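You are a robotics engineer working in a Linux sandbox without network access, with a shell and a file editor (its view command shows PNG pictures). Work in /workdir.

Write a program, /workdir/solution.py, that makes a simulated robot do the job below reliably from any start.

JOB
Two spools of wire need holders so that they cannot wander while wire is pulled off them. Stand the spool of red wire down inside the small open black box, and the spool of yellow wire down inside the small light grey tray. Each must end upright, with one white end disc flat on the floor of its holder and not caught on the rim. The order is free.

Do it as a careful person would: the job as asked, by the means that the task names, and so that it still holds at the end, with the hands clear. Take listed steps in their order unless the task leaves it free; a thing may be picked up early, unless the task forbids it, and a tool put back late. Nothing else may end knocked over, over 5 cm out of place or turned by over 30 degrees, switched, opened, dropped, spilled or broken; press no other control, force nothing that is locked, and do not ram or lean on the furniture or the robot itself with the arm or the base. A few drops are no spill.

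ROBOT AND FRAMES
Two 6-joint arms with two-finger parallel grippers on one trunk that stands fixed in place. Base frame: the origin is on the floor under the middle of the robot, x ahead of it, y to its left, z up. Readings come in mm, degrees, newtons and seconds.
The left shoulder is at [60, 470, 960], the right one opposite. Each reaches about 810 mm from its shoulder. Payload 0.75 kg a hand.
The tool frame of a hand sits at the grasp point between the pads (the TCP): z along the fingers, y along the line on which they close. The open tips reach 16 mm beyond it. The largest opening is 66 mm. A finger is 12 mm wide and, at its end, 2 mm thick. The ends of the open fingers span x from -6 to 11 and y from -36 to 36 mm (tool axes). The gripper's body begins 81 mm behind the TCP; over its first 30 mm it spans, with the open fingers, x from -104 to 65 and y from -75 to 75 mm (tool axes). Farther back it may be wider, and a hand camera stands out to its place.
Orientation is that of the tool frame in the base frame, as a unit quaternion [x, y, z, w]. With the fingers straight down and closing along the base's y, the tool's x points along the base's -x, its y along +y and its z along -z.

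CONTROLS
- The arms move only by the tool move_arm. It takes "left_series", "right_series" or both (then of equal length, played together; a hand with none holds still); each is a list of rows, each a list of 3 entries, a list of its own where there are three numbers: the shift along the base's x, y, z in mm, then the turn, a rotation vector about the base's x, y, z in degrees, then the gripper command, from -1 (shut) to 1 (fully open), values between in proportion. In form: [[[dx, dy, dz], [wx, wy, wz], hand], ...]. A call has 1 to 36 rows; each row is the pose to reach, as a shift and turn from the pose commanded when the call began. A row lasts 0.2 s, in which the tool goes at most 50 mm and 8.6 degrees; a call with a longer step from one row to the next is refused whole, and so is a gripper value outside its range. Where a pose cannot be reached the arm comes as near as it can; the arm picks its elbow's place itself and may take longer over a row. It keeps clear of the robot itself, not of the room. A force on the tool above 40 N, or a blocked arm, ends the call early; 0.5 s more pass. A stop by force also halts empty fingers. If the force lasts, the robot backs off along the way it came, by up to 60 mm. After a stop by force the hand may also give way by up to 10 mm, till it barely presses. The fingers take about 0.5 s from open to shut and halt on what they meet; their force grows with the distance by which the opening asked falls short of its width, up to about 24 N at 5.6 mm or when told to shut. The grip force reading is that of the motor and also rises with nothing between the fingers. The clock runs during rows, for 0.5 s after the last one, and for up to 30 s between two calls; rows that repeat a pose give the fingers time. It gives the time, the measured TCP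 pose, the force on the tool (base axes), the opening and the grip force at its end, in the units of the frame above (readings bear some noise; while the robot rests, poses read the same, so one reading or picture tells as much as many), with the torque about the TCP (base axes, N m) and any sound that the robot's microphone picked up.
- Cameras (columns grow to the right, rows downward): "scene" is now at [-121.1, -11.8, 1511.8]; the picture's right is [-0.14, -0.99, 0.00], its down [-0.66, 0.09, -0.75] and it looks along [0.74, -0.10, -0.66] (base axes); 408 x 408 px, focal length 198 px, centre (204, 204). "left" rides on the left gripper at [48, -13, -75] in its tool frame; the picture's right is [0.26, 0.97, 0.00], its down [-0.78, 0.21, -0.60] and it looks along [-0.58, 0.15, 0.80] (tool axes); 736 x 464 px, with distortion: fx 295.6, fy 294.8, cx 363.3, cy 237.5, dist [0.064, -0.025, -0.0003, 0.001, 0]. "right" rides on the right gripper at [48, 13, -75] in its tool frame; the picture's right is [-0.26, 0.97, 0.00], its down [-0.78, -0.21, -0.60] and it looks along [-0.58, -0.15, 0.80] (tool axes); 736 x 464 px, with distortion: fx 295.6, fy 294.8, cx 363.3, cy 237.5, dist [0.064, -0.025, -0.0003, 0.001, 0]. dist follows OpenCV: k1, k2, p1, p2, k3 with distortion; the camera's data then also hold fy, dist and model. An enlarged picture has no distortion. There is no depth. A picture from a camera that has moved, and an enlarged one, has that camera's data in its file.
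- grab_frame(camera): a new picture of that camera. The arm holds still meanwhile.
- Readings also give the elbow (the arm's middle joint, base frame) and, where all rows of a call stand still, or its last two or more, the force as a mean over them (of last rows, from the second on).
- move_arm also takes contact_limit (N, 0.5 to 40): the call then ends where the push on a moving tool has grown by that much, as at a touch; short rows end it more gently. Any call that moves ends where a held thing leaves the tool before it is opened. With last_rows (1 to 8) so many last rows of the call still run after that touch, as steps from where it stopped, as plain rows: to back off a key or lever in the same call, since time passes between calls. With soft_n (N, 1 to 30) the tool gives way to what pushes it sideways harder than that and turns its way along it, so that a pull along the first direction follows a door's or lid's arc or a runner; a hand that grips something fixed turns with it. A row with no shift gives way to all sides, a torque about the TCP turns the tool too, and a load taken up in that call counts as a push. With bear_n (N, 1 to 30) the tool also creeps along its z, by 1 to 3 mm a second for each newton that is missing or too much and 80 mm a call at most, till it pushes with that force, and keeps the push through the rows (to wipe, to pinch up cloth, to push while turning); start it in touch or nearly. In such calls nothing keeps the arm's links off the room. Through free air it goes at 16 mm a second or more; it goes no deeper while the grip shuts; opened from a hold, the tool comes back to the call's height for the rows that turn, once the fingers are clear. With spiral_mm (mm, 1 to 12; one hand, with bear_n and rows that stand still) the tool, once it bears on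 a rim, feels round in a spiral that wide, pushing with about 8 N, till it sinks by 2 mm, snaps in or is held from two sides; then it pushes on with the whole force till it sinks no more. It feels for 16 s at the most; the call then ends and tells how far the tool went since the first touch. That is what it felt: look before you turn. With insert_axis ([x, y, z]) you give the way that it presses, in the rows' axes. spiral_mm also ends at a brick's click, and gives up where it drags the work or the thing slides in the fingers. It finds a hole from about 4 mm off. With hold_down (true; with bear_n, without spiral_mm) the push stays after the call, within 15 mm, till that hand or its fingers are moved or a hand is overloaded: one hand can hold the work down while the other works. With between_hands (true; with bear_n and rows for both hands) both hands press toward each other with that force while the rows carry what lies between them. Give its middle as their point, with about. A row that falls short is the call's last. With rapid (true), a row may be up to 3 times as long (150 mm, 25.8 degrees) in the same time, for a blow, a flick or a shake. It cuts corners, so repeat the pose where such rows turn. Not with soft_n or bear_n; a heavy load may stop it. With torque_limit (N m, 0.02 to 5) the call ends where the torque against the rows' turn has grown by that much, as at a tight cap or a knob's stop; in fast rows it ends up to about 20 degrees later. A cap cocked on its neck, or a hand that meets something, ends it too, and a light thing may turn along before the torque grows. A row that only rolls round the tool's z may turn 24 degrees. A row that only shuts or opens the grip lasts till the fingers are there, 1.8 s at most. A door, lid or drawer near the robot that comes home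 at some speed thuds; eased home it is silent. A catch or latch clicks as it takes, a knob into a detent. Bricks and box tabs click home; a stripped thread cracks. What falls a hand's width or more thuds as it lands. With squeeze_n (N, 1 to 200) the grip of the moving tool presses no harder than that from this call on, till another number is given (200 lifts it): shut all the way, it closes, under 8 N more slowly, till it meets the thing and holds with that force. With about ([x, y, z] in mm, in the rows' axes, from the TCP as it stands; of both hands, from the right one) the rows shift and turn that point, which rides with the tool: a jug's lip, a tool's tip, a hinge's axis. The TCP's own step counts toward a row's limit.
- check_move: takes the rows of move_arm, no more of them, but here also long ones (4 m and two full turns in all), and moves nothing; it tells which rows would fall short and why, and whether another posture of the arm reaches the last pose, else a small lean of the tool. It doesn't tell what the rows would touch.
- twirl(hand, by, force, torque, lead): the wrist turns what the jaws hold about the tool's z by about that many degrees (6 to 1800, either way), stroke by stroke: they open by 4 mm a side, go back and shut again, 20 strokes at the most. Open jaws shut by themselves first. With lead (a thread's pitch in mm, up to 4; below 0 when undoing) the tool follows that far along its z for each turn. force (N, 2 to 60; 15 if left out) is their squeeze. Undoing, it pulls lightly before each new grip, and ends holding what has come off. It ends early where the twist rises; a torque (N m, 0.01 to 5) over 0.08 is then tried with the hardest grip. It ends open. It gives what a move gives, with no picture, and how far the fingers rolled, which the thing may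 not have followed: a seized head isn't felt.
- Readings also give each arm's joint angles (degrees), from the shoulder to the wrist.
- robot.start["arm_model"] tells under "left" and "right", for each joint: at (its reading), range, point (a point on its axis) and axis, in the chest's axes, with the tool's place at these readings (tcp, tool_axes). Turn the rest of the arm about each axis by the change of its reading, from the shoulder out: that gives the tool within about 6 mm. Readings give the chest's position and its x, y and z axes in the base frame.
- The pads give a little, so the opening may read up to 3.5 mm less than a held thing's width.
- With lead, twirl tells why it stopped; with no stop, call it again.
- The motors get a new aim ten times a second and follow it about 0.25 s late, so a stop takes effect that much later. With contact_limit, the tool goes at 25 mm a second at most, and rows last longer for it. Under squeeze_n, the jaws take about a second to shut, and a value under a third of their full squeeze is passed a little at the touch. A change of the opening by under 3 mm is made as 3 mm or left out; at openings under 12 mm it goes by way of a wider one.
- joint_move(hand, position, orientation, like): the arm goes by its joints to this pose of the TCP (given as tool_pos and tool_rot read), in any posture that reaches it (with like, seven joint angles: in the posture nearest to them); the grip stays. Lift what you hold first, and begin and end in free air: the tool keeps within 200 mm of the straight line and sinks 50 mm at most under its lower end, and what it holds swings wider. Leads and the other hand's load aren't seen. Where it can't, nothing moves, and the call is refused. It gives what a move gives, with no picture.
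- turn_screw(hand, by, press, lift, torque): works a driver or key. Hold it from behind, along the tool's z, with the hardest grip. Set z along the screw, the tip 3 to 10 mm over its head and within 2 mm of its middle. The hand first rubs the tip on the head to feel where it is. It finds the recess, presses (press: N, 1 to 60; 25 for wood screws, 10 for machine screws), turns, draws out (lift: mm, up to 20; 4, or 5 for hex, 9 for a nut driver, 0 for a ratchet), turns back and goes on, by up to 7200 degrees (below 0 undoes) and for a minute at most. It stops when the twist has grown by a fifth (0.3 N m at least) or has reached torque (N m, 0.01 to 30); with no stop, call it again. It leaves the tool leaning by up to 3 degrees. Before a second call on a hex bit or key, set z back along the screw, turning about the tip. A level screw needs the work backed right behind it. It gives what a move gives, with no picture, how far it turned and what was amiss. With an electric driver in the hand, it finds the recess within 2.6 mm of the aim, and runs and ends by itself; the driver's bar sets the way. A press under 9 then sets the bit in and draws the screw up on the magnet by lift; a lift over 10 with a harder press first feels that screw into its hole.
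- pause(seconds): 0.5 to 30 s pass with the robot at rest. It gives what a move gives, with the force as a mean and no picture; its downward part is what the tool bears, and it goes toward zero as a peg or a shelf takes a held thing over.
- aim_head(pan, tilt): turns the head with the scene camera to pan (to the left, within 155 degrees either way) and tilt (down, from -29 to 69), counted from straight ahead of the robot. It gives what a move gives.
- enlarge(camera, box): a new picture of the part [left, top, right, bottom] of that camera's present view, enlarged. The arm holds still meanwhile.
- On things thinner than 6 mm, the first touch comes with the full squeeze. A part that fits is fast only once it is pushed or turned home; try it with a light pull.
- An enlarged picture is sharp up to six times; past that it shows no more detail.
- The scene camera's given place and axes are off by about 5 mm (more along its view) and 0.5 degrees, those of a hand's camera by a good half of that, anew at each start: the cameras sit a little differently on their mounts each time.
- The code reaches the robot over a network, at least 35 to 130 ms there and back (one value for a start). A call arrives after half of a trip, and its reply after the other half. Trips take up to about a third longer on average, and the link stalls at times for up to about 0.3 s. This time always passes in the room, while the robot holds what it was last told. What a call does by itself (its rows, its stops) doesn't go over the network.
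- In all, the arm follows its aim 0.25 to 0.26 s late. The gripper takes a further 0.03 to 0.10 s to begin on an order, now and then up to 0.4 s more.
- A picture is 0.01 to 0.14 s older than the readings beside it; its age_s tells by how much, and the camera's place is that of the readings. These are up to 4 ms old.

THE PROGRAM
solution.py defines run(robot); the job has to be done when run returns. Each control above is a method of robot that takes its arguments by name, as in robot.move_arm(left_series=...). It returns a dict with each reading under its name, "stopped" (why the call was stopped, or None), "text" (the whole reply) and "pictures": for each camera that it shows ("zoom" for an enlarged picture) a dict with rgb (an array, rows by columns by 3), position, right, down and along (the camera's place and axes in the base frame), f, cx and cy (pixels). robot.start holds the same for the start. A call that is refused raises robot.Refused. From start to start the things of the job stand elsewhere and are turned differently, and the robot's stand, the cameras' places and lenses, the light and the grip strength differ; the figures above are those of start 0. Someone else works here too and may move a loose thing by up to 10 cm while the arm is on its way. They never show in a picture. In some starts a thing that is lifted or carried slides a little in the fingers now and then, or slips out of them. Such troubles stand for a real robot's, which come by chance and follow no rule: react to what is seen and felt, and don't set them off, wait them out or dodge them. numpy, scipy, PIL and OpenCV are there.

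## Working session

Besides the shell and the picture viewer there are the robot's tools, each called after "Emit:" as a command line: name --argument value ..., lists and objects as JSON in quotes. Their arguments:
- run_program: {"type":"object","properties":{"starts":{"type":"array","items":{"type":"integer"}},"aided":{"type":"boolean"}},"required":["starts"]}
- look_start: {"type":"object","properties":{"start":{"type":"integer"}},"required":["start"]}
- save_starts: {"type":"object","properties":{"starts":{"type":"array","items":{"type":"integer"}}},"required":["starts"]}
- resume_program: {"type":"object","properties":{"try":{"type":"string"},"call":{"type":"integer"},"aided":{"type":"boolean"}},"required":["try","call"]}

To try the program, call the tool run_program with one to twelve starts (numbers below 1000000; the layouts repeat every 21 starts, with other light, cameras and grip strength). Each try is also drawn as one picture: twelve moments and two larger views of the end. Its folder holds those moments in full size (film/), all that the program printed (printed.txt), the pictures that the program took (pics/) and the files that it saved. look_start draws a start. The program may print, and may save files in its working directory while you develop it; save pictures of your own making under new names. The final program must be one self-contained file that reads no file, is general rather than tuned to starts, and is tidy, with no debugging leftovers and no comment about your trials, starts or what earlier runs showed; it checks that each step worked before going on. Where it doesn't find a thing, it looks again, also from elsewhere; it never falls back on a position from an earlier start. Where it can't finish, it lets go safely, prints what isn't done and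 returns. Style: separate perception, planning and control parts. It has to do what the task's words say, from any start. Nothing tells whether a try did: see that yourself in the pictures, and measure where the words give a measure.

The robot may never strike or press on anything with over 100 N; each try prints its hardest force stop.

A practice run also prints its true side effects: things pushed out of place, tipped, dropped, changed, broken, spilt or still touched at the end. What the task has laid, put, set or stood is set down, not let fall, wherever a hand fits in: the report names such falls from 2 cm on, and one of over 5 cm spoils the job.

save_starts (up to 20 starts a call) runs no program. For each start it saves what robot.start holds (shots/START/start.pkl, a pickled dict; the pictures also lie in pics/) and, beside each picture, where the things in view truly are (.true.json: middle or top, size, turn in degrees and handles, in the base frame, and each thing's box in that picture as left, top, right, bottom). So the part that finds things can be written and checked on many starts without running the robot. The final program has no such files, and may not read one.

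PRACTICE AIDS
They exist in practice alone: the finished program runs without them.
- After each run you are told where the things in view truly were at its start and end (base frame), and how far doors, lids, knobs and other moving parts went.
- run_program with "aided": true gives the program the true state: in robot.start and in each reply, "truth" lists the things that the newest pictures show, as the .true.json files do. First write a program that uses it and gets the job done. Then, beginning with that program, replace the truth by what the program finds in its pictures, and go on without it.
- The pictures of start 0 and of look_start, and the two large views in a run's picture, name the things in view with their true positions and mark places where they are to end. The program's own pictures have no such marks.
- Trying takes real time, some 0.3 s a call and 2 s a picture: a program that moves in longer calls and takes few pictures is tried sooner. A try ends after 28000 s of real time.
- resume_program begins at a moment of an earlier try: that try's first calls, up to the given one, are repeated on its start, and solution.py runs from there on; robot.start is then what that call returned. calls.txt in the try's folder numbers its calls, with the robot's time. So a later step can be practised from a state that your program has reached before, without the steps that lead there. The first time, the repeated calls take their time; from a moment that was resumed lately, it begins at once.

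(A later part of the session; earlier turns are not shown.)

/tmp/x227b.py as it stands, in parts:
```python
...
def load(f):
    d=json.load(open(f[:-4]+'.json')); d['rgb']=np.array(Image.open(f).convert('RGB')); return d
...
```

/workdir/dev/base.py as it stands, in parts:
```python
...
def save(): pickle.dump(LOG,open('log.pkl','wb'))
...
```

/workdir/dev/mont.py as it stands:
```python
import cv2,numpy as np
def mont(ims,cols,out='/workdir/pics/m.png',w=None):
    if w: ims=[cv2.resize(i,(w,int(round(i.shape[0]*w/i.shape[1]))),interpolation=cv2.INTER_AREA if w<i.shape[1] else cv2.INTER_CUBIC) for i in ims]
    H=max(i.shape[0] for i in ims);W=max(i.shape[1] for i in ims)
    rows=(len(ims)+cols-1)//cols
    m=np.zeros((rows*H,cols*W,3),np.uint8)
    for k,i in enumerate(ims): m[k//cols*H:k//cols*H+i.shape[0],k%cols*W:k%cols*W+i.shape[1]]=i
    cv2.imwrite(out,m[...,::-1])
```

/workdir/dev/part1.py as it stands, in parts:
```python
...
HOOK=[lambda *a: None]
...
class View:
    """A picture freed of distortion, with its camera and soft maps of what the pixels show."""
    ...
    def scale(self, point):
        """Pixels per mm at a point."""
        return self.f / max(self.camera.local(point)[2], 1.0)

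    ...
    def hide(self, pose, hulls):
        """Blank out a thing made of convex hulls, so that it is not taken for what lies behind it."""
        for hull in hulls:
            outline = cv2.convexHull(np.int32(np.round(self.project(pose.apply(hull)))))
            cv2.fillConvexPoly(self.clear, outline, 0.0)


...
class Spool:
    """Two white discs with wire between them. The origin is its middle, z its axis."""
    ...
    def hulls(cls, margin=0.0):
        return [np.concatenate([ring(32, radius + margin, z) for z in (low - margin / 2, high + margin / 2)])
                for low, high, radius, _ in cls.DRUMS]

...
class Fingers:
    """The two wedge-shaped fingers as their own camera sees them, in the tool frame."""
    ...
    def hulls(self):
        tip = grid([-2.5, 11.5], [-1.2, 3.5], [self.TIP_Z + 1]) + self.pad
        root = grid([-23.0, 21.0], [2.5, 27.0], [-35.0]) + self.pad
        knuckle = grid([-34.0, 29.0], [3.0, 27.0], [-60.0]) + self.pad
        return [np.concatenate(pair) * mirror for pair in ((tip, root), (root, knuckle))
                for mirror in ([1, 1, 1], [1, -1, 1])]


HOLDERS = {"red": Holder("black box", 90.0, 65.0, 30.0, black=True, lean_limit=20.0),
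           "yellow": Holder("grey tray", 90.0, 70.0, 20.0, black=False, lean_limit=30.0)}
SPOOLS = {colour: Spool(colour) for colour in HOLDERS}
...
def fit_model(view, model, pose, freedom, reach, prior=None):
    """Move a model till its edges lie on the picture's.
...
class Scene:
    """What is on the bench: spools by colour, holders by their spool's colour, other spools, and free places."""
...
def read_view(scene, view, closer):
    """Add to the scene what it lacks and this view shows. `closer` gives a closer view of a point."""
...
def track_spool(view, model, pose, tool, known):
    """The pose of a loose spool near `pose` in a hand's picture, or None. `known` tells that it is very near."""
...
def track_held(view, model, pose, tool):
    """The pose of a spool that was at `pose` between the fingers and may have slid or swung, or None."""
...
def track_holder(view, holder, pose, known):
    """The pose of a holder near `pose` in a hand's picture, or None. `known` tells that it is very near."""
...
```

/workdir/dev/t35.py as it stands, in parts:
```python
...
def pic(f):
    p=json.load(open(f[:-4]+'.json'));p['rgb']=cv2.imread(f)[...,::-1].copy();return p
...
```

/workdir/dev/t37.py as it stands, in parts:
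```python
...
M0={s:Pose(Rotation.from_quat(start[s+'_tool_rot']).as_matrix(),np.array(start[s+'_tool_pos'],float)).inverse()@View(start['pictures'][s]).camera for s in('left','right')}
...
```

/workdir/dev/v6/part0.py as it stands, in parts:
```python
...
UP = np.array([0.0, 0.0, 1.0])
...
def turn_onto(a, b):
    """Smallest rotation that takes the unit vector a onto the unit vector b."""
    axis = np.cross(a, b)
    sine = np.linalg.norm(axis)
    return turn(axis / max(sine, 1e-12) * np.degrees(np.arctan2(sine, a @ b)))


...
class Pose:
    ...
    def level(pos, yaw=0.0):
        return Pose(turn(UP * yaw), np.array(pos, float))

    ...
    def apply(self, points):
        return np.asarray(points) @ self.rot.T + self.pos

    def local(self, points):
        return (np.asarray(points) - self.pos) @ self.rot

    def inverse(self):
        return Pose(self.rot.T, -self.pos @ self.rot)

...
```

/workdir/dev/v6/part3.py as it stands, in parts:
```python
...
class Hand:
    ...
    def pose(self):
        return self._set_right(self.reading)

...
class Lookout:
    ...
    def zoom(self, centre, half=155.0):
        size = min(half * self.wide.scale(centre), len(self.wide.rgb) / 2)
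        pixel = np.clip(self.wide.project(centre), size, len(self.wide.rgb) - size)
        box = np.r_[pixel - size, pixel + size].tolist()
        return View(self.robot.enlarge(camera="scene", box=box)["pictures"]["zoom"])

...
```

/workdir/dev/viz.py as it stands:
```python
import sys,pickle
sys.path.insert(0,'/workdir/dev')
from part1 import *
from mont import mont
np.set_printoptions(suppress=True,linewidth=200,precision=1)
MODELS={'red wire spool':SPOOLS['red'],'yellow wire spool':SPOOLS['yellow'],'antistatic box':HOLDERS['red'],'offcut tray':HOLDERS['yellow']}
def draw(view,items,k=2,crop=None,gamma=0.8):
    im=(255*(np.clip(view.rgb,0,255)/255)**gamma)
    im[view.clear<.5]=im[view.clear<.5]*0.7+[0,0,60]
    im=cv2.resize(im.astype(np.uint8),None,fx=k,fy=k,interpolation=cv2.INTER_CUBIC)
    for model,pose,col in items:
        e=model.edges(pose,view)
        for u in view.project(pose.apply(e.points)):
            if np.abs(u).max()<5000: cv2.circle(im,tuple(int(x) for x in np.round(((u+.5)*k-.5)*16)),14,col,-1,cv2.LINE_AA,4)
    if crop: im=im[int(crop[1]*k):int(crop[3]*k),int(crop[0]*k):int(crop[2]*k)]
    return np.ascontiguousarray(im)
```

Emit:
run_program --starts '[420,421,422,423,424,425,426,427,428,429,430]'

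```text
start 420: the program ran to its end; ended at 201 s after 116 calls; force stops 0; side effects: none; picture: runs/029_start420/film.png
truly, at the start (base frame, mm): red wire spool middle [426.0, 179.0, 779.0], turned 85.0 degrees; antistatic box top [568.0, 145.0, 762.0], turned -142.0 degrees; yellow wire spool middle [510.0, 23.0, 779.0], turned 119.0 degrees; offcut tray top [528.0, -206.0, 762.0], turned -178.0 degrees; offcut tray middle [528.0, -206.0, 770.0], turned -178.0 degrees; antistatic box middle [568.0, 145.0, 775.0], turned -142.0 degrees; antistatic brush middle [670.0, -115.0, 773.0], turned -15.0 degrees; antistatic box lid middle [660.0, -230.0, 764.0], turned -90.0 degrees
truly, at the end (base frame, mm): red wire spool middle [569.0, 145.0, 781.0], turned 95.0 degrees; antistatic box top [568.0, 145.0, 762.0], turned -142.0 degrees; yellow wire spool middle [530.0, -205.0, 781.0], turned 110.0 degrees; offcut tray top [529.0, -205.0, 762.0], turned -178.0 degrees; offcut tray middle [529.0, -205.0, 770.0], turned -178.0 degrees
truly, parts that move: flux remover spray trigger turns from 0 (shut) to 20 (open) degrees: -0 at the start, -0 to -0 on the way, -0 at the end
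yellow spool: the spool stuck in the grey tray
yellow spool: stopped in row 6 (right hand): the held thing left the tool; the commanded pose is now the measured one
red spool in the black box: done
yellow spool in the grey tray: done

start 421: the program ran to its end; ended at 210 s after 117 calls; force stops 0; side effects: none; picture: runs/029_start421/film.png
truly, at the start (base frame, mm): red wire spool middle [348.0, 184.0, 779.0], turned -88.0 degrees; antistatic box top [510.0, 219.0, 762.0], turned 27.0 degrees; yellow wire spool middle [323.0, -40.0, 779.0], turned 57.0 degrees; offcut tray top [487.0, -85.0, 762.0], turned 76.0 degrees; antistatic box middle [510.0, 219.0, 775.0], turned 27.0 degrees; offcut tray middle [487.0, -85.0, 770.0], turned 76.0 degrees; index card middle [575.0, 335.0, 760.0], turned -90.0 degrees; cable offcut middle [443.0, 480.0, 762.0], turned -90.0 degrees; ink pad middle [690.0, 235.0, 768.0], turned -90.0 degrees; rubber stamp middle [690.0, 350.0, 799.0], turned -90.0 degrees; green wire spool middle [665.0, 70.0, 779.0], turned -90.0 degrees; antistatic brush middle [620.0, -65.0, 773.0], turned -15.0 degrees
truly, at the end (base frame, mm): red wire spool middle [518.0, 224.0, 781.0], turned 165.0 degrees; antistatic box top [517.0, 223.0, 762.0], turned 27.0 degrees; yellow wire spool middle [487.0, -84.0, 781.0], turned 68.0 degrees; offcut tray top [487.0, -85.0, 762.0], turned 76.0 degrees; antistatic box middle [517.0, 223.0, 775.0], turned 27.0 degrees; index card middle [575.0, 336.0, 760.0], turned -90.0 degrees
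truly, parts that move: flux remover spray trigger turns from 0 (shut) to 20 (open) degrees: -0 at the start, -0 to -0 on the way, -0 at the end
red spool: stopped in row 7 (left hand): the held thing left the tool; the commanded pose is now the measured one
yellow spool: stopped in row 6 (right hand): the held thing left the tool; the commanded pose is now the measured one
red spool: stopped in row 7 (left hand): the held thing left the tool; the commanded pose is now the measured one
red spool in the black box: done
yellow spool in the grey tray: done

start 422: the program ran to its end; ended at 168 s after 100 calls; force stops 0; side effects: none; picture: runs/029_start422/film.png
truly, at the start (base frame, mm): red wire spool middle [355.0, 170.0, 779.0], turned -48.0 degrees; antistatic box top [464.0, 87.0, 762.0], turned 70.0 degrees; yellow wire spool middle [271.0, -58.0, 779.0], turned 13.0 degrees; offcut tray top [454.0, -65.0, 762.0], turned -126.0 degrees; antistatic box middle [464.0, 87.0, 775.0], turned 70.0 degrees; index card middle [525.0, 285.0, 760.0], turned -90.0 degrees; offcut tray middle [454.0, -65.0, 770.0], turned -126.0 degrees; cable offcut middle [393.0, 430.0, 762.0], turned -90.0 degrees; cable offcut middle [423.0, 430.0, 762.0], turned -90.0 degrees; cable offcut middle [453.0, 430.0, 762.0], turned -90.0 degrees; ink pad middle [640.0, 185.0, 768.0], turned -90.0 degrees; rubber stamp middle [640.0, 300.0, 799.0], turned -90.0 degrees; antistatic brush middle [570.0, -115.0, 773.0], turned -15.0 degrees; antistatic box lid middle [560.0, -230.0, 764.0], turned -90.0 degrees; green wire spool middle [615.0, 20.0, 779.0], turned -90.0 degrees; flux remover spray trigger middle [694.0, -96.0, 940.0], turned to -0.0 degrees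 (shut 0.0, open 20.0)
truly, at the end (base frame, mm): red wire spool middle [464.0, 87.0, 781.0], turned -76.0 degrees; antistatic box top [464.0, 87.0, 762.0], turned 70.0 degrees; yellow wire spool middle [455.0, -66.0, 781.0], turned 32.0 degrees; offcut tray top [454.0, -65.0, 762.0], turned -126.0 degrees; index card middle [525.0, 285.0, 760.0], turned -90.0 degrees; antistatic box lid middle [560.0, -230.0, 764.0], turned -90.0 degrees; antistatic box middle [464.0, 87.0, 775.0], turned 70.0 degrees; offcut tray middle [454.0, -65.0, 770.0], turned -126.0 degrees
truly, parts that move: flux remover spray trigger turns from 0 (shut) to 20 (open) degrees: -0 at the start, -0 to -0 on the way, -0 at the end
red spool: stopped in row 7 (left hand): the held thing left the tool; the commanded pose is now the measured one
yellow spool: stopped in row 6 (right hand): the held thing left the tool; the commanded pose is now the measured one
red spool in the black box: done
yellow spool in the grey tray: done

start 423: the program ran to its end; ended at 106 s after 61 calls; force stops 0; side effects: none; picture: runs/029_start423/film.png
truly, at the start (base frame, mm): red wire spool middle [351.0, 206.0, 779.0], turned 8.0 degrees; antistatic box top [474.0, 152.0, 762.0], turned -34.0 degrees; yellow wire spool middle [322.0, -32.0, 779.0], turned -76.0 degrees; offcut tray top [417.0, -138.0, 762.0], turned 16.0 degrees; offcut tray middle [417.0, -138.0, 770.0], turned 16.0 degrees; antistatic box middle [474.0, 152.0, 775.0], turned -34.0 degrees; antistatic box lid middle [560.0, -180.0, 764.0], turned -90.0 degrees; antistatic brush middle [570.0, -65.0, 773.0], turned -15.0 degrees; flux remover spray trigger middle [695.0, -46.0, 940.0], turned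 to -0.0 degrees (shut 0.0, open 20.0); index card middle [525.0, 335.0, 760.0], turned -90.0 degrees; green wire spool middle [615.0, 70.0, 779.0], turned -90.0 degrees; flux remover spray middle [705.0, -75.0, 872.0], turned -70.0 degrees; ink pad middle [640.0, 235.0, 768.0], turned -90.0 degrees; sponge middle [685.0, -185.0, 776.0]
truly, at the end (base frame, mm): red wire spool middle [475.0, 152.0, 781.0], turned -45.0 degrees; antistatic box top [474.0, 152.0, 762.0], turned -34.0 degrees; yellow wire spool middle [418.0, -138.0, 781.0], turned -94.0 degrees; offcut tray top [417.0, -138.0, 762.0], turned 16.0 degrees; index card middle [525.0, 335.0, 760.0], turned -90.0 degrees; offcut tray middle [417.0, -138.0, 770.0], turned 16.0 degrees; antistatic box middle [474.0, 152.0, 775.0], turned -34.0 degrees; antistatic box lid middle [560.0, -180.0, 764.0], turned -90.0 degrees
truly, parts that move: flux remover spray trigger turns from 0 (shut) to 20 (open) degrees: -0 at the start, -0 to -0 on the way, -0 at the end
red spool in the black box: done
yellow spool in the grey tray: done

start 424: the program ran to its end; ended at 131 s after 75 calls; force stops 0; side effects: none; picture: runs/029_start424/film.png
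truly, at the start (base frame, mm): red wire spool middle [358.0, 163.0, 779.0], turned -74.0 degrees; antistatic box top [364.0, 45.0, 762.0], turned 23.0 degrees; yellow wire spool middle [314.0, -173.0, 779.0], turned -38.0 degrees; offcut tray top [444.0, -82.0, 762.0], turned 1.0 degrees; antistatic box middle [364.0, 45.0, 775.0], turned 23.0 degrees; offcut tray middle [444.0, -82.0, 770.0], turned 1.0 degrees; index card middle [525.0, 285.0, 760.0], turned -90.0 degrees; cable offcut middle [393.0, 430.0, 762.0], turned -90.0 degrees; cable offcut middle [423.0, 430.0, 762.0], turned -90.0 degrees; ink pad middle [640.0, 185.0, 768.0], turned -90.0 degrees; green wire spool middle [615.0, 20.0, 779.0], turned -90.0 degrees; antistatic brush middle [570.0, -115.0, 773.0], turned -15.0 degrees; rubber stamp middle [640.0, 300.0, 799.0], turned -90.0 degrees; flux remover spray trigger middle [694.0, -96.0, 940.0], turned to -0.0 degrees (shut 0.0, open 20.0); antistatic box lid middle [560.0, -230.0, 764.0], turned -90.0 degrees
truly, at the end (base frame, mm): red wire spool middle [365.0, 45.0, 781.0], turned -40.0 degrees; antistatic box top [364.0, 45.0, 762.0], turned 23.0 degrees; yellow wire spool middle [444.0, -82.0, 781.0], turned -36.0 degrees; offcut tray top [444.0, -82.0, 762.0], turned 1.0 degrees; index card middle [525.0, 285.0, 760.0], turned -90.0 degrees; antistatic box lid middle [560.0, -230.0, 764.0], turned -90.0 degrees; antistatic box middle [364.0, 45.0, 775.0], turned 23.0 degrees; offcut tray middle [444.0, -82.0, 770.0], turned 1.0 degrees
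truly, parts that move: flux remover spray trigger turns from 0 (shut) to 20 (open) degrees: -0 at the start, -0 to -0 on the way, -0 at the end
red spool: the spool is not to be seen where it was
red spool in the black box: done
yellow spool in the grey tray: done

start 425: the program ran to its end; ended at 101 s after 59 calls; force stops 0; side effects: none; picture: runs/029_start425/film.png
truly, at the start (base frame, mm): red wire spool middle [351.0, 152.0, 779.0], turned -90.0 degrees; antistatic box top [529.0, 136.0, 762.0], turned 167.0 degrees; yellow wire spool middle [307.0, -149.0, 779.0], turned 137.0 degrees; offcut tray top [490.0, -142.0, 762.0], turned -176.0 degrees; offcut tray middle [490.0, -142.0, 770.0], turned -176.0 degrees; antistatic box middle [529.0, 136.0, 775.0], turned 167.0 degrees; index card middle [575.0, 285.0, 760.0], turned -90.0 degrees; antistatic brush middle [620.0, -115.0, 773.0], turned -15.0 degrees; antistatic box lid middle [610.0, -230.0, 764.0], turned -90.0 degrees; flux remover spray trigger middle [744.0, -96.0, 940.0], turned to -0.0 degrees (shut 0.0, open 20.0); ink pad middle [690.0, 185.0, 768.0], turned -90.0 degrees
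truly, at the end (base frame, mm): red wire spool middle [529.0, 136.0, 781.0], turned -120.0 degrees; antistatic box top [529.0, 136.0, 762.0], turned 167.0 degrees; yellow wire spool middle [491.0, -141.0, 781.0], turned 125.0 degrees; offcut tray top [490.0, -142.0, 762.0], turned -176.0 degrees; offcut tray middle [490.0, -142.0, 770.0], turned -176.0 degrees; index card middle [575.0, 285.0, 760.0], turned -90.0 degrees; antistatic box middle [529.0, 136.0, 775.0], turned 167.0 degrees
truly, parts that move: flux remover spray trigger turns from 0 (shut) to 20 (open) degrees: -0 at the start, -0 to -0 on the way, -0 at the end
red spool in the black box: done
yellow spool in the grey tray: done

start 426: the program ran to its end; ended at 112 s after 71 calls; force stops 0; side effects: none; picture: runs/029_start426/film.png
truly, at the start (base frame, mm): red wire spool middle [334.0, 41.0, 779.0], turned 4.0 degrees; antistatic box top [429.0, 115.0, 762.0], turned 68.0 degrees; yellow wire spool middle [252.0, -48.0, 779.0], turned 149.0 degrees; offcut tray top [376.0, -198.0, 762.0], turned 75.0 degrees; antistatic box middle [429.0, 115.0, 775.0], turned 68.0 degrees; offcut tray middle [376.0, -198.0, 770.0], turned 75.0 degrees; antistatic box lid middle [560.0, -230.0, 764.0], turned -90.0 degrees; antistatic brush middle [570.0, -115.0, 773.0], turned -15.0 degrees; index card middle [525.0, 285.0, 760.0], turned -90.0 degrees; green wire spool middle [615.0, 20.0, 779.0], turned -90.0 degrees; flux remover spray trigger middle [694.0, -96.0, 940.0], turned to -0.0 degrees (shut 0.0, open 20.0); ink pad middle [640.0, 185.0, 768.0], turned -90.0 degrees; flux remover spray middle [705.0, -125.0, 872.0], turned -70.0 degrees; sponge middle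 [685.0, -235.0, 776.0]; cable offcut middle [393.0, 430.0, 762.0], turned -90.0 degrees; cable offcut middle [423.0, 430.0, 762.0], turned -90.0 degrees
truly, at the end (base frame, mm): red wire spool middle [428.0, 116.0, 781.0], turned 9.0 degrees; antistatic box top [429.0, 115.0, 762.0], turned 68.0 degrees; yellow wire spool middle [376.0, -197.0, 781.0], turned 125.0 degrees; offcut tray top [376.0, -198.0, 762.0], turned 75.0 degrees; offcut tray middle [376.0, -198.0, 770.0], turned 75.0 degrees; index card middle [525.0, 285.0, 760.0], turned -90.0 degrees; antistatic box middle [429.0, 115.0, 775.0], turned 68.0 degrees; antistatic box lid middle [560.0, -230.0, 764.0], turned -90.0 degrees
truly, parts that move: flux remover spray trigger turns from 0 (shut) to 20 (open) degrees: -0 at the start, -0 to -0 on the way, -0 at the end
red spool in the black box: done
yellow spool in the grey tray: done

start 427: the program ran to its end; ended at 101 s after 61 calls; force stops 0; side effects: none; picture: runs/029_start427/film.png
truly, at the start (base frame, mm): red wire spool middle [456.0, 232.0, 779.0], turned 87.0 degrees; antistatic box top [391.0, 114.0, 762.0], turned -156.0 degrees; yellow wire spool middle [333.0, -61.0, 779.0], turned -81.0 degrees; offcut tray top [482.0, -92.0, 762.0], turned 41.0 degrees; offcut tray middle [482.0, -92.0, 770.0], turned 41.0 degrees; index card middle [575.0, 335.0, 760.0], turned -90.0 degrees; cable offcut middle [473.0, 480.0, 762.0], turned -90.0 degrees; cable offcut middle [443.0, 480.0, 762.0], turned -90.0 degrees; cable offcut middle [503.0, 480.0, 762.0], turned -90.0 degrees; rubber stamp middle [690.0, 350.0, 799.0], turned -90.0 degrees; antistatic box lid middle [610.0, -180.0, 764.0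], turned -90.0 degrees; antistatic box middle [391.0, 114.0, 775.0], turned -156.0 degrees; ink pad middle [690.0, 235.0, 768.0], turned -90.0 degrees; antistatic brush middle [620.0, -65.0, 773.0], turned -15.0 degrees; flux remover spray trigger middle [745.0, -46.0, 940.0], turned to -0.0 degrees (shut 0.0, open 20.0); green wire spool middle [665.0, 70.0, 779.0], turned -90.0 degrees
truly, at the end (base frame, mm): red wire spool middle [391.0, 115.0, 781.0], turned 75.0 degrees; antistatic box top [391.0, 114.0, 762.0], turned -156.0 degrees; yellow wire spool middle [483.0, -92.0, 781.0], turned -44.0 degrees; offcut tray top [482.0, -92.0, 762.0], turned 41.0 degrees; antistatic box middle [391.0, 114.0, 775.0], turned -156.0 degrees; index card middle [575.0, 335.0, 760.0], turned -90.0 degrees; offcut tray middle [482.0, -92.0, 770.0], turned 41.0 degrees
truly, parts that move: flux remover spray trigger turns from 0 (shut) to 20 (open) degrees: -0 at the start, -0 to -0 on the way, -0 at the end
red spool in the black box: done
yellow spool in the grey tray: done

start 428: the program ran to its end; ended at 123 s after 71 calls; force stops 0; side effects: none; picture: runs/029_start428/film.png
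truly, at the start (base frame, mm): red wire spool middle [392.0, 75.0, 779.0], turned 107.0 degrees; antistatic box top [543.0, 173.0, 762.0], turned -1.0 degrees; yellow wire spool middle [388.0, -79.0, 779.0], turned -140.0 degrees; offcut tray top [504.0, -32.0, 762.0], turned 79.0 degrees; antistatic box middle [543.0, 173.0, 775.0], turned -1.0 degrees; offcut tray middle [504.0, -32.0, 770.0], turned 79.0 degrees; index card middle [575.0, 335.0, 760.0], turned -90.0 degrees; cable offcut middle [443.0, 480.0, 762.0], turned -90.0 degrees; cable offcut middle [473.0, 480.0, 762.0], turned -90.0 degrees; antistatic box lid middle [610.0, -180.0, 764.0], turned -90.0 degrees; ink pad middle [690.0, 235.0, 768.0], turned -90.0 degrees; antistatic brush middle [620.0, -65.0, 773.0], turned -15.0 degrees; rubber stamp middle [690.0, 350.0, 799.0], turned -90.0 degrees; green wire spool middle [665.0, 70.0, 779.0], turned -90.0 degrees; flux remover spray trigger middle [745.0, -46.0, 940.0], turned to -0.0 degrees (shut 0.0, open 20.0)
truly, at the end (base frame, mm): red wire spool middle [543.0, 174.0, 781.0], turned 88.0 degrees; antistatic box top [543.0, 173.0, 762.0], turned -1.0 degrees; yellow wire spool middle [504.0, -33.0, 781.0], turned -107.0 degrees; offcut tray top [504.0, -32.0, 762.0], turned 79.0 degrees; index card middle [575.0, 335.0, 760.0], turned -90.0 degrees; antistatic box middle [543.0, 173.0, 775.0], turned -1.0 degrees
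truly, parts that move: flux remover spray trigger turns from 0 (shut) to 20 (open) degrees: -0 at the start, -0 to -0 on the way, -0 at the end
yellow spool: the spool is not to be seen where it was
red spool in the black box: done
yellow spool in the grey tray: done

start 429: the program ran to its end; ended at 138 s after 77 calls; force stops 0; side effects: none; picture: runs/029_start429/film.png
truly, at the start (base frame, mm): red wire spool middle [348.0, 153.0, 779.0], turned -53.0 degrees; antistatic box top [454.0, 93.0, 762.0], turned -174.0 degrees; yellow wire spool middle [412.0, -73.0, 779.0], turned -57.0 degrees; offcut tray top [487.0, -179.0, 762.0], turned 74.0 degrees; antistatic box middle [454.0, 93.0, 775.0], turned -174.0 degrees; offcut tray middle [487.0, -179.0, 770.0], turned 74.0 degrees; index card middle [575.0, 285.0, 760.0], turned -90.0 degrees; cable offcut middle [443.0, 430.0, 762.0], turned -90.0 degrees; cable offcut middle [473.0, 430.0, 762.0], turned -90.0 degrees; ink pad middle [690.0, 185.0, 768.0], turned -90.0 degrees; green wire spool middle [665.0, 20.0, 779.0], turned -90.0 degrees; rubber stamp middle [690.0, 300.0, 799.0], turned -90.0 degrees; antistatic brush middle [620.0, -115.0, 773.0], turned -15.0 degrees; antistatic box lid middle [610.0, -230.0, 764.0], turned -90.0 degrees; flux remover spray trigger middle [745.0, -96.0, 940.0], turned to -0.0 degrees (shut 0.0, open 20.0)
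truly, at the end (base frame, mm): red wire spool middle [453.0, 91.0, 781.0], turned -65.0 degrees; antistatic box top [454.0, 93.0, 762.0], turned -174.0 degrees; yellow wire spool middle [488.0, -178.0, 781.0], turned -37.0 degrees; offcut tray top [487.0, -179.0, 762.0], turned 74.0 degrees; offcut tray middle [487.0, -179.0, 770.0], turned 74.0 degrees; index card middle [575.0, 285.0, 760.0], turned -90.0 degrees; antistatic box middle [454.0, 93.0, 775.0], turned -174.0 degrees
truly, parts that move: flux remover spray trigger turns from 0 (shut) to 20 (open) degrees: -0 at the start, -0 to -0 on the way, -0 at the end
yellow spool: stopped in row 6 (right hand): the held thing left the tool; the commanded pose is now the measured one
red spool in the black box: done
yellow spool in the grey tray: done

start 430: the program ran to its end; ended at 114 s after 71 calls; force stops 0; side effects: none; picture: runs/029_start430/film.png
truly, at the start (base frame, mm): red wire spool middle [281.0, 57.0, 779.0], turned -134.0 degrees; antistatic box top [486.0, 120.0, 762.0], turned 62.0 degrees; yellow wire spool middle [362.0, -111.0, 779.0], turned 100.0 degrees; offcut tray top [459.0, -23.0, 762.0], turned -80.0 degrees; antistatic box middle [486.0, 120.0, 775.0], turned 62.0 degrees; offcut tray middle [459.0, -23.0, 770.0], turned -80.0 degrees; index card middle [525.0, 335.0, 760.0], turned -90.0 degrees; green wire spool middle [615.0, 70.0, 779.0], turned -90.0 degrees; antistatic brush middle [570.0, -65.0, 773.0], turned -15.0 degrees; ink pad middle [640.0, 235.0, 768.0], turned -90.0 degrees; antistatic box lid middle [560.0, -180.0, 764.0], turned -90.0 degrees; flux remover spray trigger middle [695.0, -46.0, 940.0], turned to -0.0 degrees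 (shut 0.0, open 20.0)
truly, at the end (base frame, mm): red wire spool middle [486.0, 121.0, 781.0], turned -127.0 degrees; antistatic box top [486.0, 120.0, 762.0], turned 62.0 degrees; yellow wire spool middle [460.0, -23.0, 781.0], turned 101.0 degrees; offcut tray top [459.0, -23.0, 762.0], turned -80.0 degrees; index card middle [525.0, 335.0, 760.0], turned -90.0 degrees; antistatic box middle [486.0, 120.0, 775.0], turned 62.0 degrees; antistatic box lid middle [560.0, -180.0, 764.0], turned -90.0 degrees
truly, parts that move: flux remover spray trigger turns from 0 (shut) to 20 (open) degrees: -0 at the start, -0 to -0 on the way, -0 at the end
red spool in the black box: done
yellow spool in the grey tray: done
```

```bash
cd /workdir; cat runs/029_start420/calls.txt | awk '{printf "%s:%s:%s  ",$1,$2,$4}'; echo; ls runs/029_start420/pics | grep png | tr '\n' ' '; echo; ls runs/029_start421/pics | grep png | tr '\n' ' '; python3 - <<'E'
import json,glob
for r in('029_start420','029_start421'):
    print()
    for f in sorted(glob.glob(f'runs/{r}/pics/*.json')):
        if 'zoom' in f or 'scene' in f: continue
        j=json.load(open(f));print(f.split('/')[-1][:-5],[round(x) for x in j['position']],end='; ')
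E
```

```text
1:1.3:aim_head  2:1.3:grab_frame  3:5.0:move_arm  4:8.6:move_arm  5:8.7:enlarge  6:9.6:enlarge  7:11.1:enlarge  8:19.8:move_arm  9:19.9:grab_frame  10:22.7:move_arm  11:22.8:grab_frame  12:24.9:move_arm  13:25.0:grab_frame  14:26.9:move_arm  15:26.9:grab_frame  16:28.4:move_arm  17:30.4:move_arm  18:30.5:grab_frame  19:34.2:move_arm  20:34.3:grab_frame  21:37.6:move_arm  22:37.6:grab_frame  23:40.3:move_arm  24:40.4:grab_frame  25:43.1:move_arm  26:44.9:move_arm  27:46.2:move_arm  28:48.5:move_arm  29:48.5:grab_frame  30:54.0:move_arm  31:54.1:enlarge  32:54.8:enlarge  33:56.2:enlarge  34:66.7:move_arm  35:66.8:grab_frame  36:69.4:move_arm  37:69.5:grab_frame  38:71.6:move_arm  39:71.7:grab_frame  40:73.6:move_arm  41:73.7:grab_frame  42:75.1:move_arm  43:77.1:move_arm  44:79.0:move_arm  45:79.0:grab_frame  46:83.3:move_arm  47:83.4:grab_frame  48:86.7:move_arm  49:86.8:grab_frame  50:89.1:move_arm  51:89.2:grab_frame  52:91.7:move_arm  53:91.7:grab_frame  54:94.3:move_arm  55:94.3:grab_frame  56:96.8:move_arm  57:98.8:move_arm  58:99.9:pause  59:100.0:enlarge  60:101.8:move_arm  61:103.8:move_arm  62:103.9:grab_frame  63:106.8:move_arm  64:109.2:move_arm  65:111.0:move_arm  66:112.6:move_arm  67:114.8:move_arm  68:117.0:move_arm  69:121.0:move_arm  70:121.1:enlarge  71:121.9:enlarge  72:123.4:enlarge  73:132.7:move_arm  74:132.8:grab_frame  75:135.3:move_arm  76:135.4:grab_frame  77:137.4:move_arm  78:137.5:grab_frame  79:139.2:move_arm  80:139.3:grab_frame  81:140.8:move_arm  82:143.0:move_arm  83:144.1:pause  84:145.7:move_arm  85:147.3:move_arm  86:149.6:move_arm  87:155.2:move_arm  88:155.3:enlarge  89:156.0:enlarge  90:157.3:enlarge  91:166.3:move_arm  92:166.4:grab_frame  93:169.2:move_arm  94:169.2:grab_frame  95:171.3:move_arm  96:171.4:grab_frame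  97:173.3:move_arm  98:173.4:grab_frame  99:174.9:move_arm  100:176.9:move_arm  101:176.9:grab_frame  102:179.8:move_arm  103:179.9:grab_frame  104:183.2:move_arm  105:183.2:grab_frame  106:185.7:move_arm  107:185.8:grab_frame  108:188.0:move_arm  109:189.6:move_arm  110:191.0:move_arm  111:193.2:move_arm  112:193.3:grab_frame  113:198.7:move_arm  114:198.8:enlarge  115:199.5:enlarge  116:200.9:enlarge  
000_left.png 000_right.png 000_scene.png 002_scene.png 006_zoom.png 007_zoom.png 008_zoom.png 011_left.png 013_left.png 016_left.png 018_left.png 022_left.png 024_left.png 027_left.png 029_left.png 036_left.png 039_zoom.png 040_zoom.png 041_zoom.png 044_right.png 046_right.png 048_right.png 051_right.png 056_right.png 058_right.png 061_right.png 063_right.png 065_right.png 068_right.png 073_zoom.png 077_right.png 087_zoom.png 088_zoom.png 089_zoom.png 093_right.png 095_right.png 097_right.png 099_right.png 109_zoom.png 110_zoom.png 111_zoom.png 114_right.png 116_right.png 118_right.png 120_right.png 124_right.png 126_right.png 128_right.png 130_right.png 136_right.png 139_zoom.png 140_zoom.png 141_zoom.png 
000_left.png 000_right.png 000_scene.png 002_scene.png 006_zoom.png 007_zoom.png 008_zoom.png 011_left.png 013_left.png 016_left.png 018_left.png 020_left.png 024_left.png 033_zoom.png 034_zoom.png 035_zoom.png 039_right.png 041_right.png 043_right.png 046_right.png 056_zoom.png 057_zoom.png 058_zoom.png 062_left.png 064_left.png 067_left.png 069_left.png 079_zoom.png 080_zoom.png 081_zoom.png 085_right.png 087_right.png 089_right.png 092_right.png 095_right.png 098_right.png 100_right.png 102_right.png 108_right.png 111_zoom.png 112_zoom.png 113_zoom.png 116_left.png 118_left.png 120_left.png 122_left.png 126_left.png 129_left.png 131_left.png 133_left.png 139_left.png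 141_zoom.png 142_zoom.png 144_zoom.png 
000_left [270, 143, 1140]; 000_right [275, -131, 1120]; 011_left [361, 211, 936]; 013_left [358, 202, 882]; 016_left [362, 198, 866]; 018_left [365, 196, 857]; 022_left [366, 197, 901]; 024_left [511, 146, 905]; 027_left [506, 150, 892]; 029_left [505, 150, 879]; 036_left [492, 157, 910]; 044_right [430, -61, 915]; 046_right [438, -41, 872]; 048_right [444, -33, 856]; 051_right [448, -32, 847]; 056_right [447, -32, 890]; 058_right [459, -241, 892]; 061_right [468, -240, 870]; 063_right [470, -238, 866]; 065_right [470, -238, 865]; 068_right [468, -238, 863]; 077_right [465, -239, 896]; 093_right [446, -123, 952]; 095_right [439, -122, 903]; 097_right [438, -123, 883]; 099_right [439, -121, 877]; 114_right [440, -93, 956]; 116_right [434, -93, 905]; 118_right [433, -92, 884]; 120_right [433, -92, 876]; 124_right [433, -92, 922]; 126_right [493, -215, 920]; 128_right [489, -207, 900]; 130_right [486, -207, 888]; 136_right [484, -207, 934]; 
000_left [299, 220, 1101]; 000_right [237, -44, 1138]; 011_left [314, 204, 952]; 013_left [305, 203, 901]; 016_left [360, 181, 902]; 018_left [358, 182, 882]; 020_left [359, 181, 874]; 024_left [361, 180, 920]; 039_right [288, -79, 951]; 041_right [284, -80, 897]; 043_right [285, -79, 879]; 046_right [286, -78, 871]; 062_left [403, 170, 951]; 064_left [396, 173, 900]; 067_left [395, 174, 882]; 069_left [396, 175, 873]; 085_right [272, -55, 951]; 087_right [270, -56, 898]; 089_right [271, -57, 877]; 092_right [271, -57, 869]; 095_right [271, -57, 910]; 098_right [441, -102, 916]; 100_right [438, -103, 896]; 102_right [437, -103, 882]; 108_right [434, -107, 925]; 116_left [412, 145, 954]; 118_left [406, 150, 901]; 120_left [405, 151, 880]; 122_left [405, 152, 872]; 126_left [405, 152, 917]; 129_left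 [508, 263, 923]; 131_left [504, 264, 912]; 133_left [505, 264, 898]; 139_left [503, 266, 930]; 
```

```bash
cd /workdir; python3 - <<'E'
from PIL import Image,ImageDraw
def mont(d,names,out):
    W=Image.new('RGB',(600*3,378*((len(names)+2)//3)));dr=ImageDraw.Draw(W)
    for i,n in enumerate(names):
        im=Image.open(d+n+'.png').convert('RGB');im=im.resize((600,378)) if im.width>500 else im.resize((378,378))
        W.paste(im,((i%3)*600,(i//3)*378));dr.text(((i%3)*600+4,(i//3)*378+4),n,fill=(255,255,0))
    W.save(out)
mont('runs/029_start420/pics/',['058_right','061_right','063_right','065_right','068_right','073_zoom'],'/tmp/a420.png')
mont('runs/029_start421/pics/',['006_zoom','111_zoom','141_zoom','129_left','131_left','133_left','139_left','142_zoom','112_zoom'],'/tmp/a421.png')
E
```

```text
(no output)
```

View /tmp/a420.png

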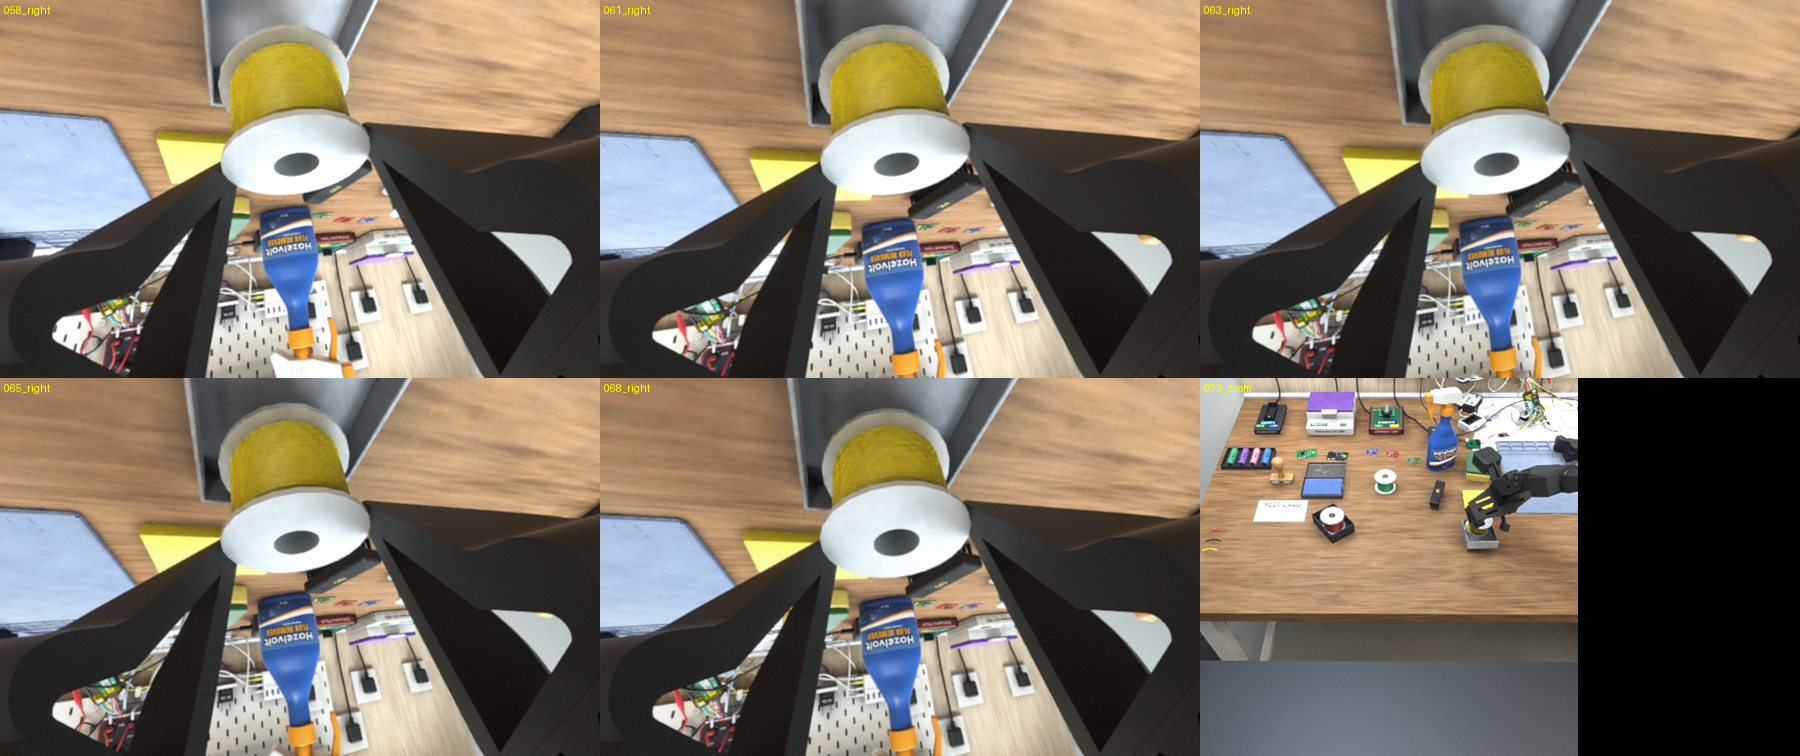

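View /tmp/a421.png

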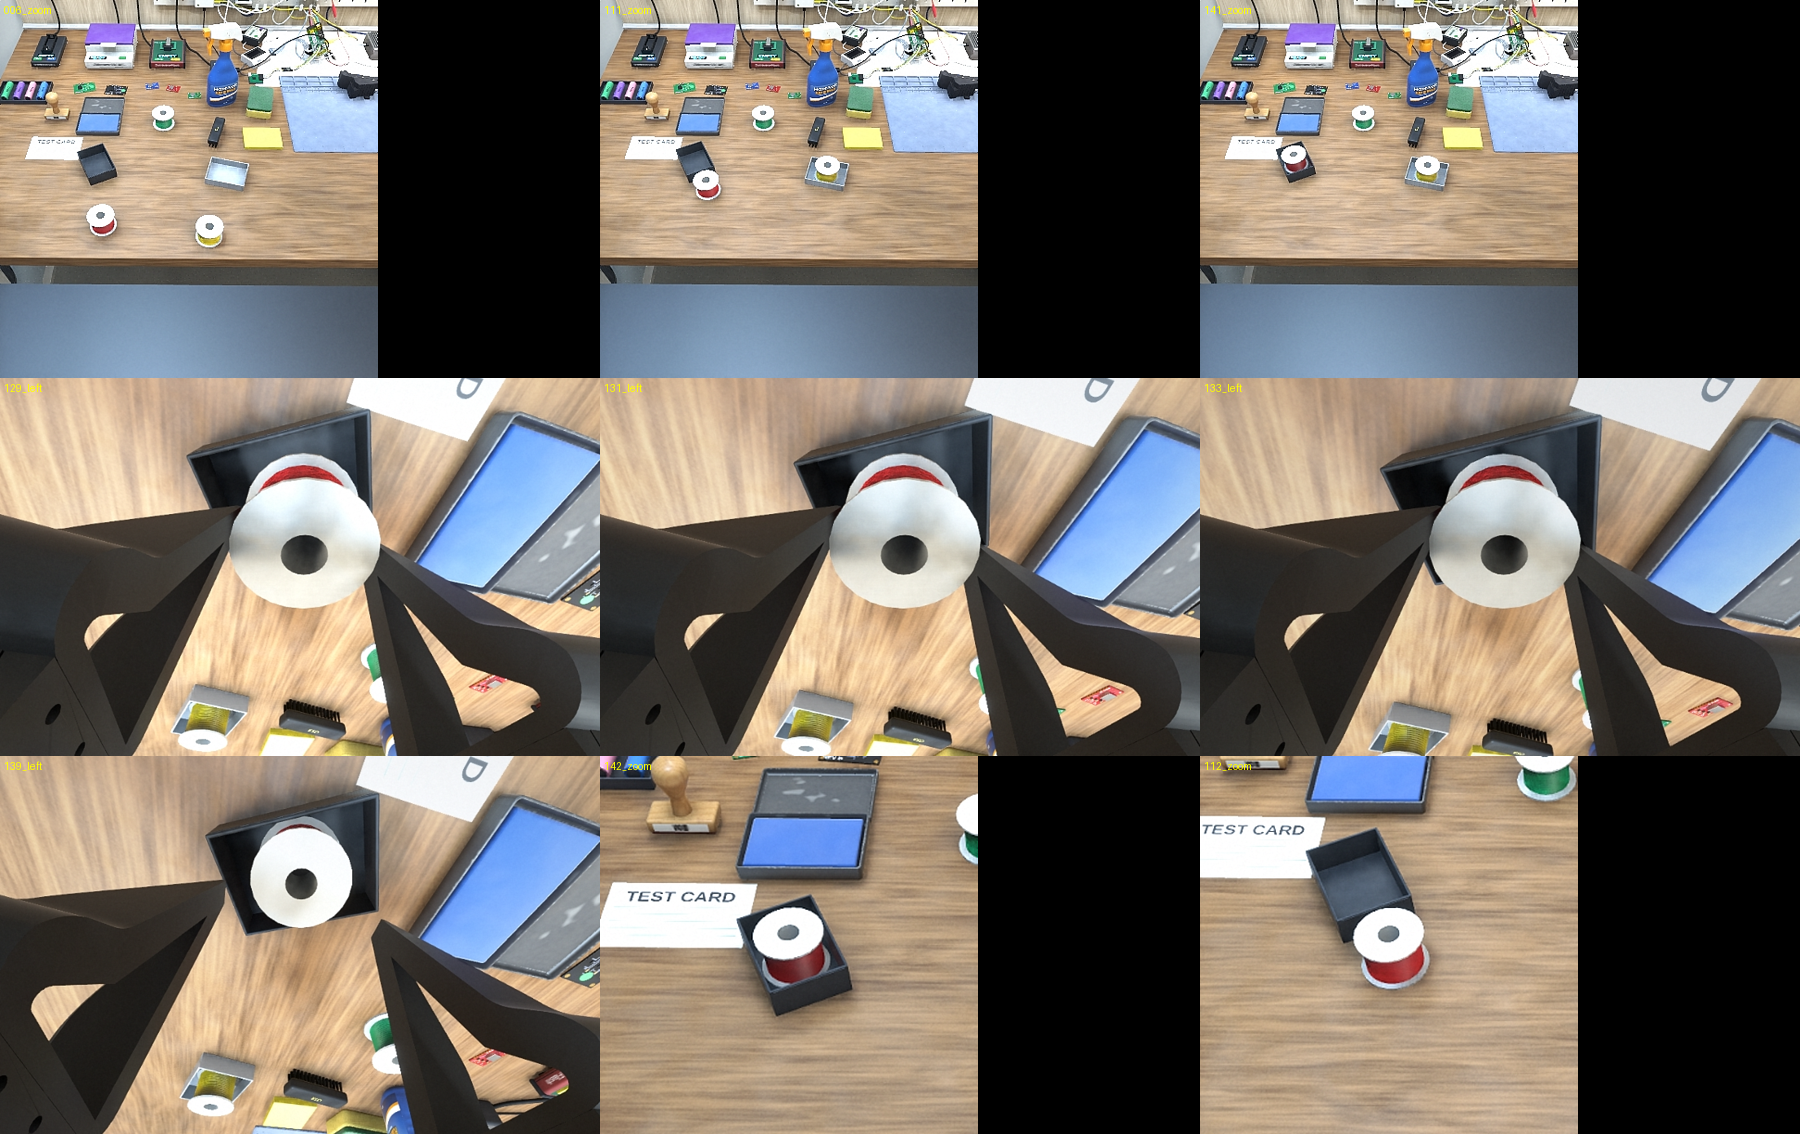

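```bash
cd /workdir/dev; cat > t43.py <<'E'
from viz import *
import json,cv2,glob
from t35 import pic
from t37 import M0
for f in sorted(glob.glob('/workdir/runs/029_start421/pics/*zoom.png')):
    v=View(pic(f))
    if v.scale(np.array([450,0,760.]))<0.6:
        sc=Scene({}, {}, [], None);read_view(sc,v,lambda _:v);print(f[-12:],{k:(p.pos,round(p.tilt)) for k,p in sc.spools.items()},{k:(p.pos,round(p.yaw)) for k,p in sc.holders.items()})
d='/workdir/runs/029_start420/pics/';s='right';mount0=M0[s]
v=View(pic(d+'039_zoom.png'));sc=Scene({}, {}, [], None);read_view(sc,v,lambda _:v);pose=sc.holders['yellow'];print('head',pose.pos,pose.yaw,sc.spools['yellow'].pos)
v=View(pic(d+'044_right.png'));tool=v.camera@mount0.inverse()
fit=fit_model(v,Fingers(66),tool,[3,3,3,.1,.1,.1],5);mount=fit.pose.inverse()@v.camera;print(fit.support)
v=View(pic(d+'051_right.png'));tool=v.camera@mount0.inverse();v.camera=tool@mount;v.hide(tool,Fingers(66).hulls())
sp=track_spool(v,SPOOLS['yellow'],Pose.level([510,23,779]),tool,False);print(sp.pos,sp.tilt)
skew=turn_onto(sp.axis,UP);off=(779-(tool.pos+skew@(sp.pos-tool.pos))[2])*UP
held=tool.inverse()@sp;H=HOLDERS['yellow'];ims=[]
for k,n in enumerate(('058','061','063','065','068','077')):
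    v=View(pic(d+n+'_right.png'));t=v.camera@mount0.inverse();t=Pose(skew@t.rot,t.pos+off);v.camera=t@mount;v.hide(t,Fingers(55).hulls())
    sp=track_held(v,SPOOLS['yellow'],t@held,t);held=t.inverse()@sp;v.hide(sp,Spool.hulls(1.5))
    log=[];HOOK[0]=lambda *a:log.append(a)
    p=track_holder(v,H,pose,k>0);f=log[-1][3]
    print(n,'sup %.2f n %d merit %.0f'%(f.support,f.count,f.merit),f.pose.pos,round(f.pose.yaw,1),'tilt',round(f.pose.tilt,1),'spool',sp.pos,round(sp.tilt,1),'foot in tray',f.pose.local(sp.apply([0,0,-19])),'held',held.pos)
    ims.append(draw(v,[(H,f.pose,(0,255,0))],k=2,crop=(210,0,510,220)));pose=p or pose
cv2.imwrite('/tmp/x420.png',np.vstack([np.hstack(ims[:3]),np.hstack(ims[3:])])[...,::-1])
E
python3 t43.py
```

```text
006_zoom.png {'red': (array([355.4, 185.2, 779. ]), 0), 'yellow': (array([328. , -39.2, 779. ]), 0)} {'red': (array([516.9, 218.6, 790. ]), 26), 'yellow': (array([490.7, -85.2, 780. ]), 75)}
033_zoom.png {'red': (array([450.7, 186.5, 779. ]), 0), 'yellow': (array([328. , -39.2, 779. ]), 0)} {'red': (array([523.9, 222.6, 790. ]), 26), 'yellow': (array([490.7, -85.1, 780. ]), 75)}
056_zoom.png {'red': (array([450.7, 186.5, 779. ]), 0), 'yellow': (array([327.6, -42. , 779. ]), 0)} {'red': (array([523.9, 222.6, 790. ]), 26), 'yellow': (array([490.6, -85.1, 780. ]), 75)}
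079_zoom.png {'red': (array([450.2, 186. , 779. ]), 0), 'yellow': (array([327.6, -42. , 779. ]), 0)} {'red': (array([523.9, 222.6, 790. ]), 26), 'yellow': (array([490.7, -85.1, 780. ]), 75)}
111_zoom.png {'red': (array([450.2, 186. , 779. ]), 0), 'yellow': (array([493.7, -84.4, 779. ]), 0)} {'red': (array([523.9, 222.6, 790. ]), 26), 'yellow': (array([491.2, -85.2, 780. ]), 75)}
141_zoom.png {'red': (array([527.5, 224.4, 779. ]), 0), 'yellow': (array([493.8, -84.5, 779. ]), 0)} {'red': (array([524.8, 222.9, 790. ]), 26), 'yellow': (array([491.2, -85.2, 780. ]), 75)}
head [ 536.6 -212.9  780. ] 1.0885791990441551 [519.9  16.7 779. ]
0.75
[510.6  23.  781.1] 2.1319601674952935
058 sup 1.00 n 32 merit 26 [ 531.1 -205.9  779.4] 2.6 tilt 0.6 spool [ 537.  -208.4  822.6] 2.2 foot in tray [ 6.6 -2.4 24.1] held [11.9 -0.2 25. ]
061 sup 0.91 n 41 merit 29 [ 533.5 -206.2  779.3] 2.4 tilt 1.8 spool [ 546.  -207.5  800.4] 1.9 foot in tray [13.  -1.4  1.7] held [11.9 -0.2 25. ]
063 sup 1.00 n 43 merit 32 [ 529.7 -206.9  778.8] 2.3 tilt 1.8 spool [ 548.7 -205.5  798. ] 3.1 foot in tray [20.   1.1 -0.3] held [11.9 -0.2 25. ]
065 sup 0.98 n 43 merit 31 [ 530.6 -206.4  778.9] 2.4 tilt 1.5 spool [ 549.6 -204.5  797.8] 3.7 foot in tray [20.1  1.7 -0.5] held [11.9 -0.2 25. ]
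068 sup 1.00 n 44 merit 30 [ 530.1 -206.4  778.7] 2.5 tilt 1.7 spool [ 547.9 -205.1  796.3] 8.6 foot in tray [20.3  1.9 -1.8] held [10.6 -0.3 25.2]
077 sup 1.00 n 40 merit 32 [ 531.  -204.2  779.5] 2.9 tilt 1.0 spool [ 540.  -208.4  820.8] 10.7 foot in tray [12.4 -3.3 22.3] held [ 8.  -0.5 25. ]
```

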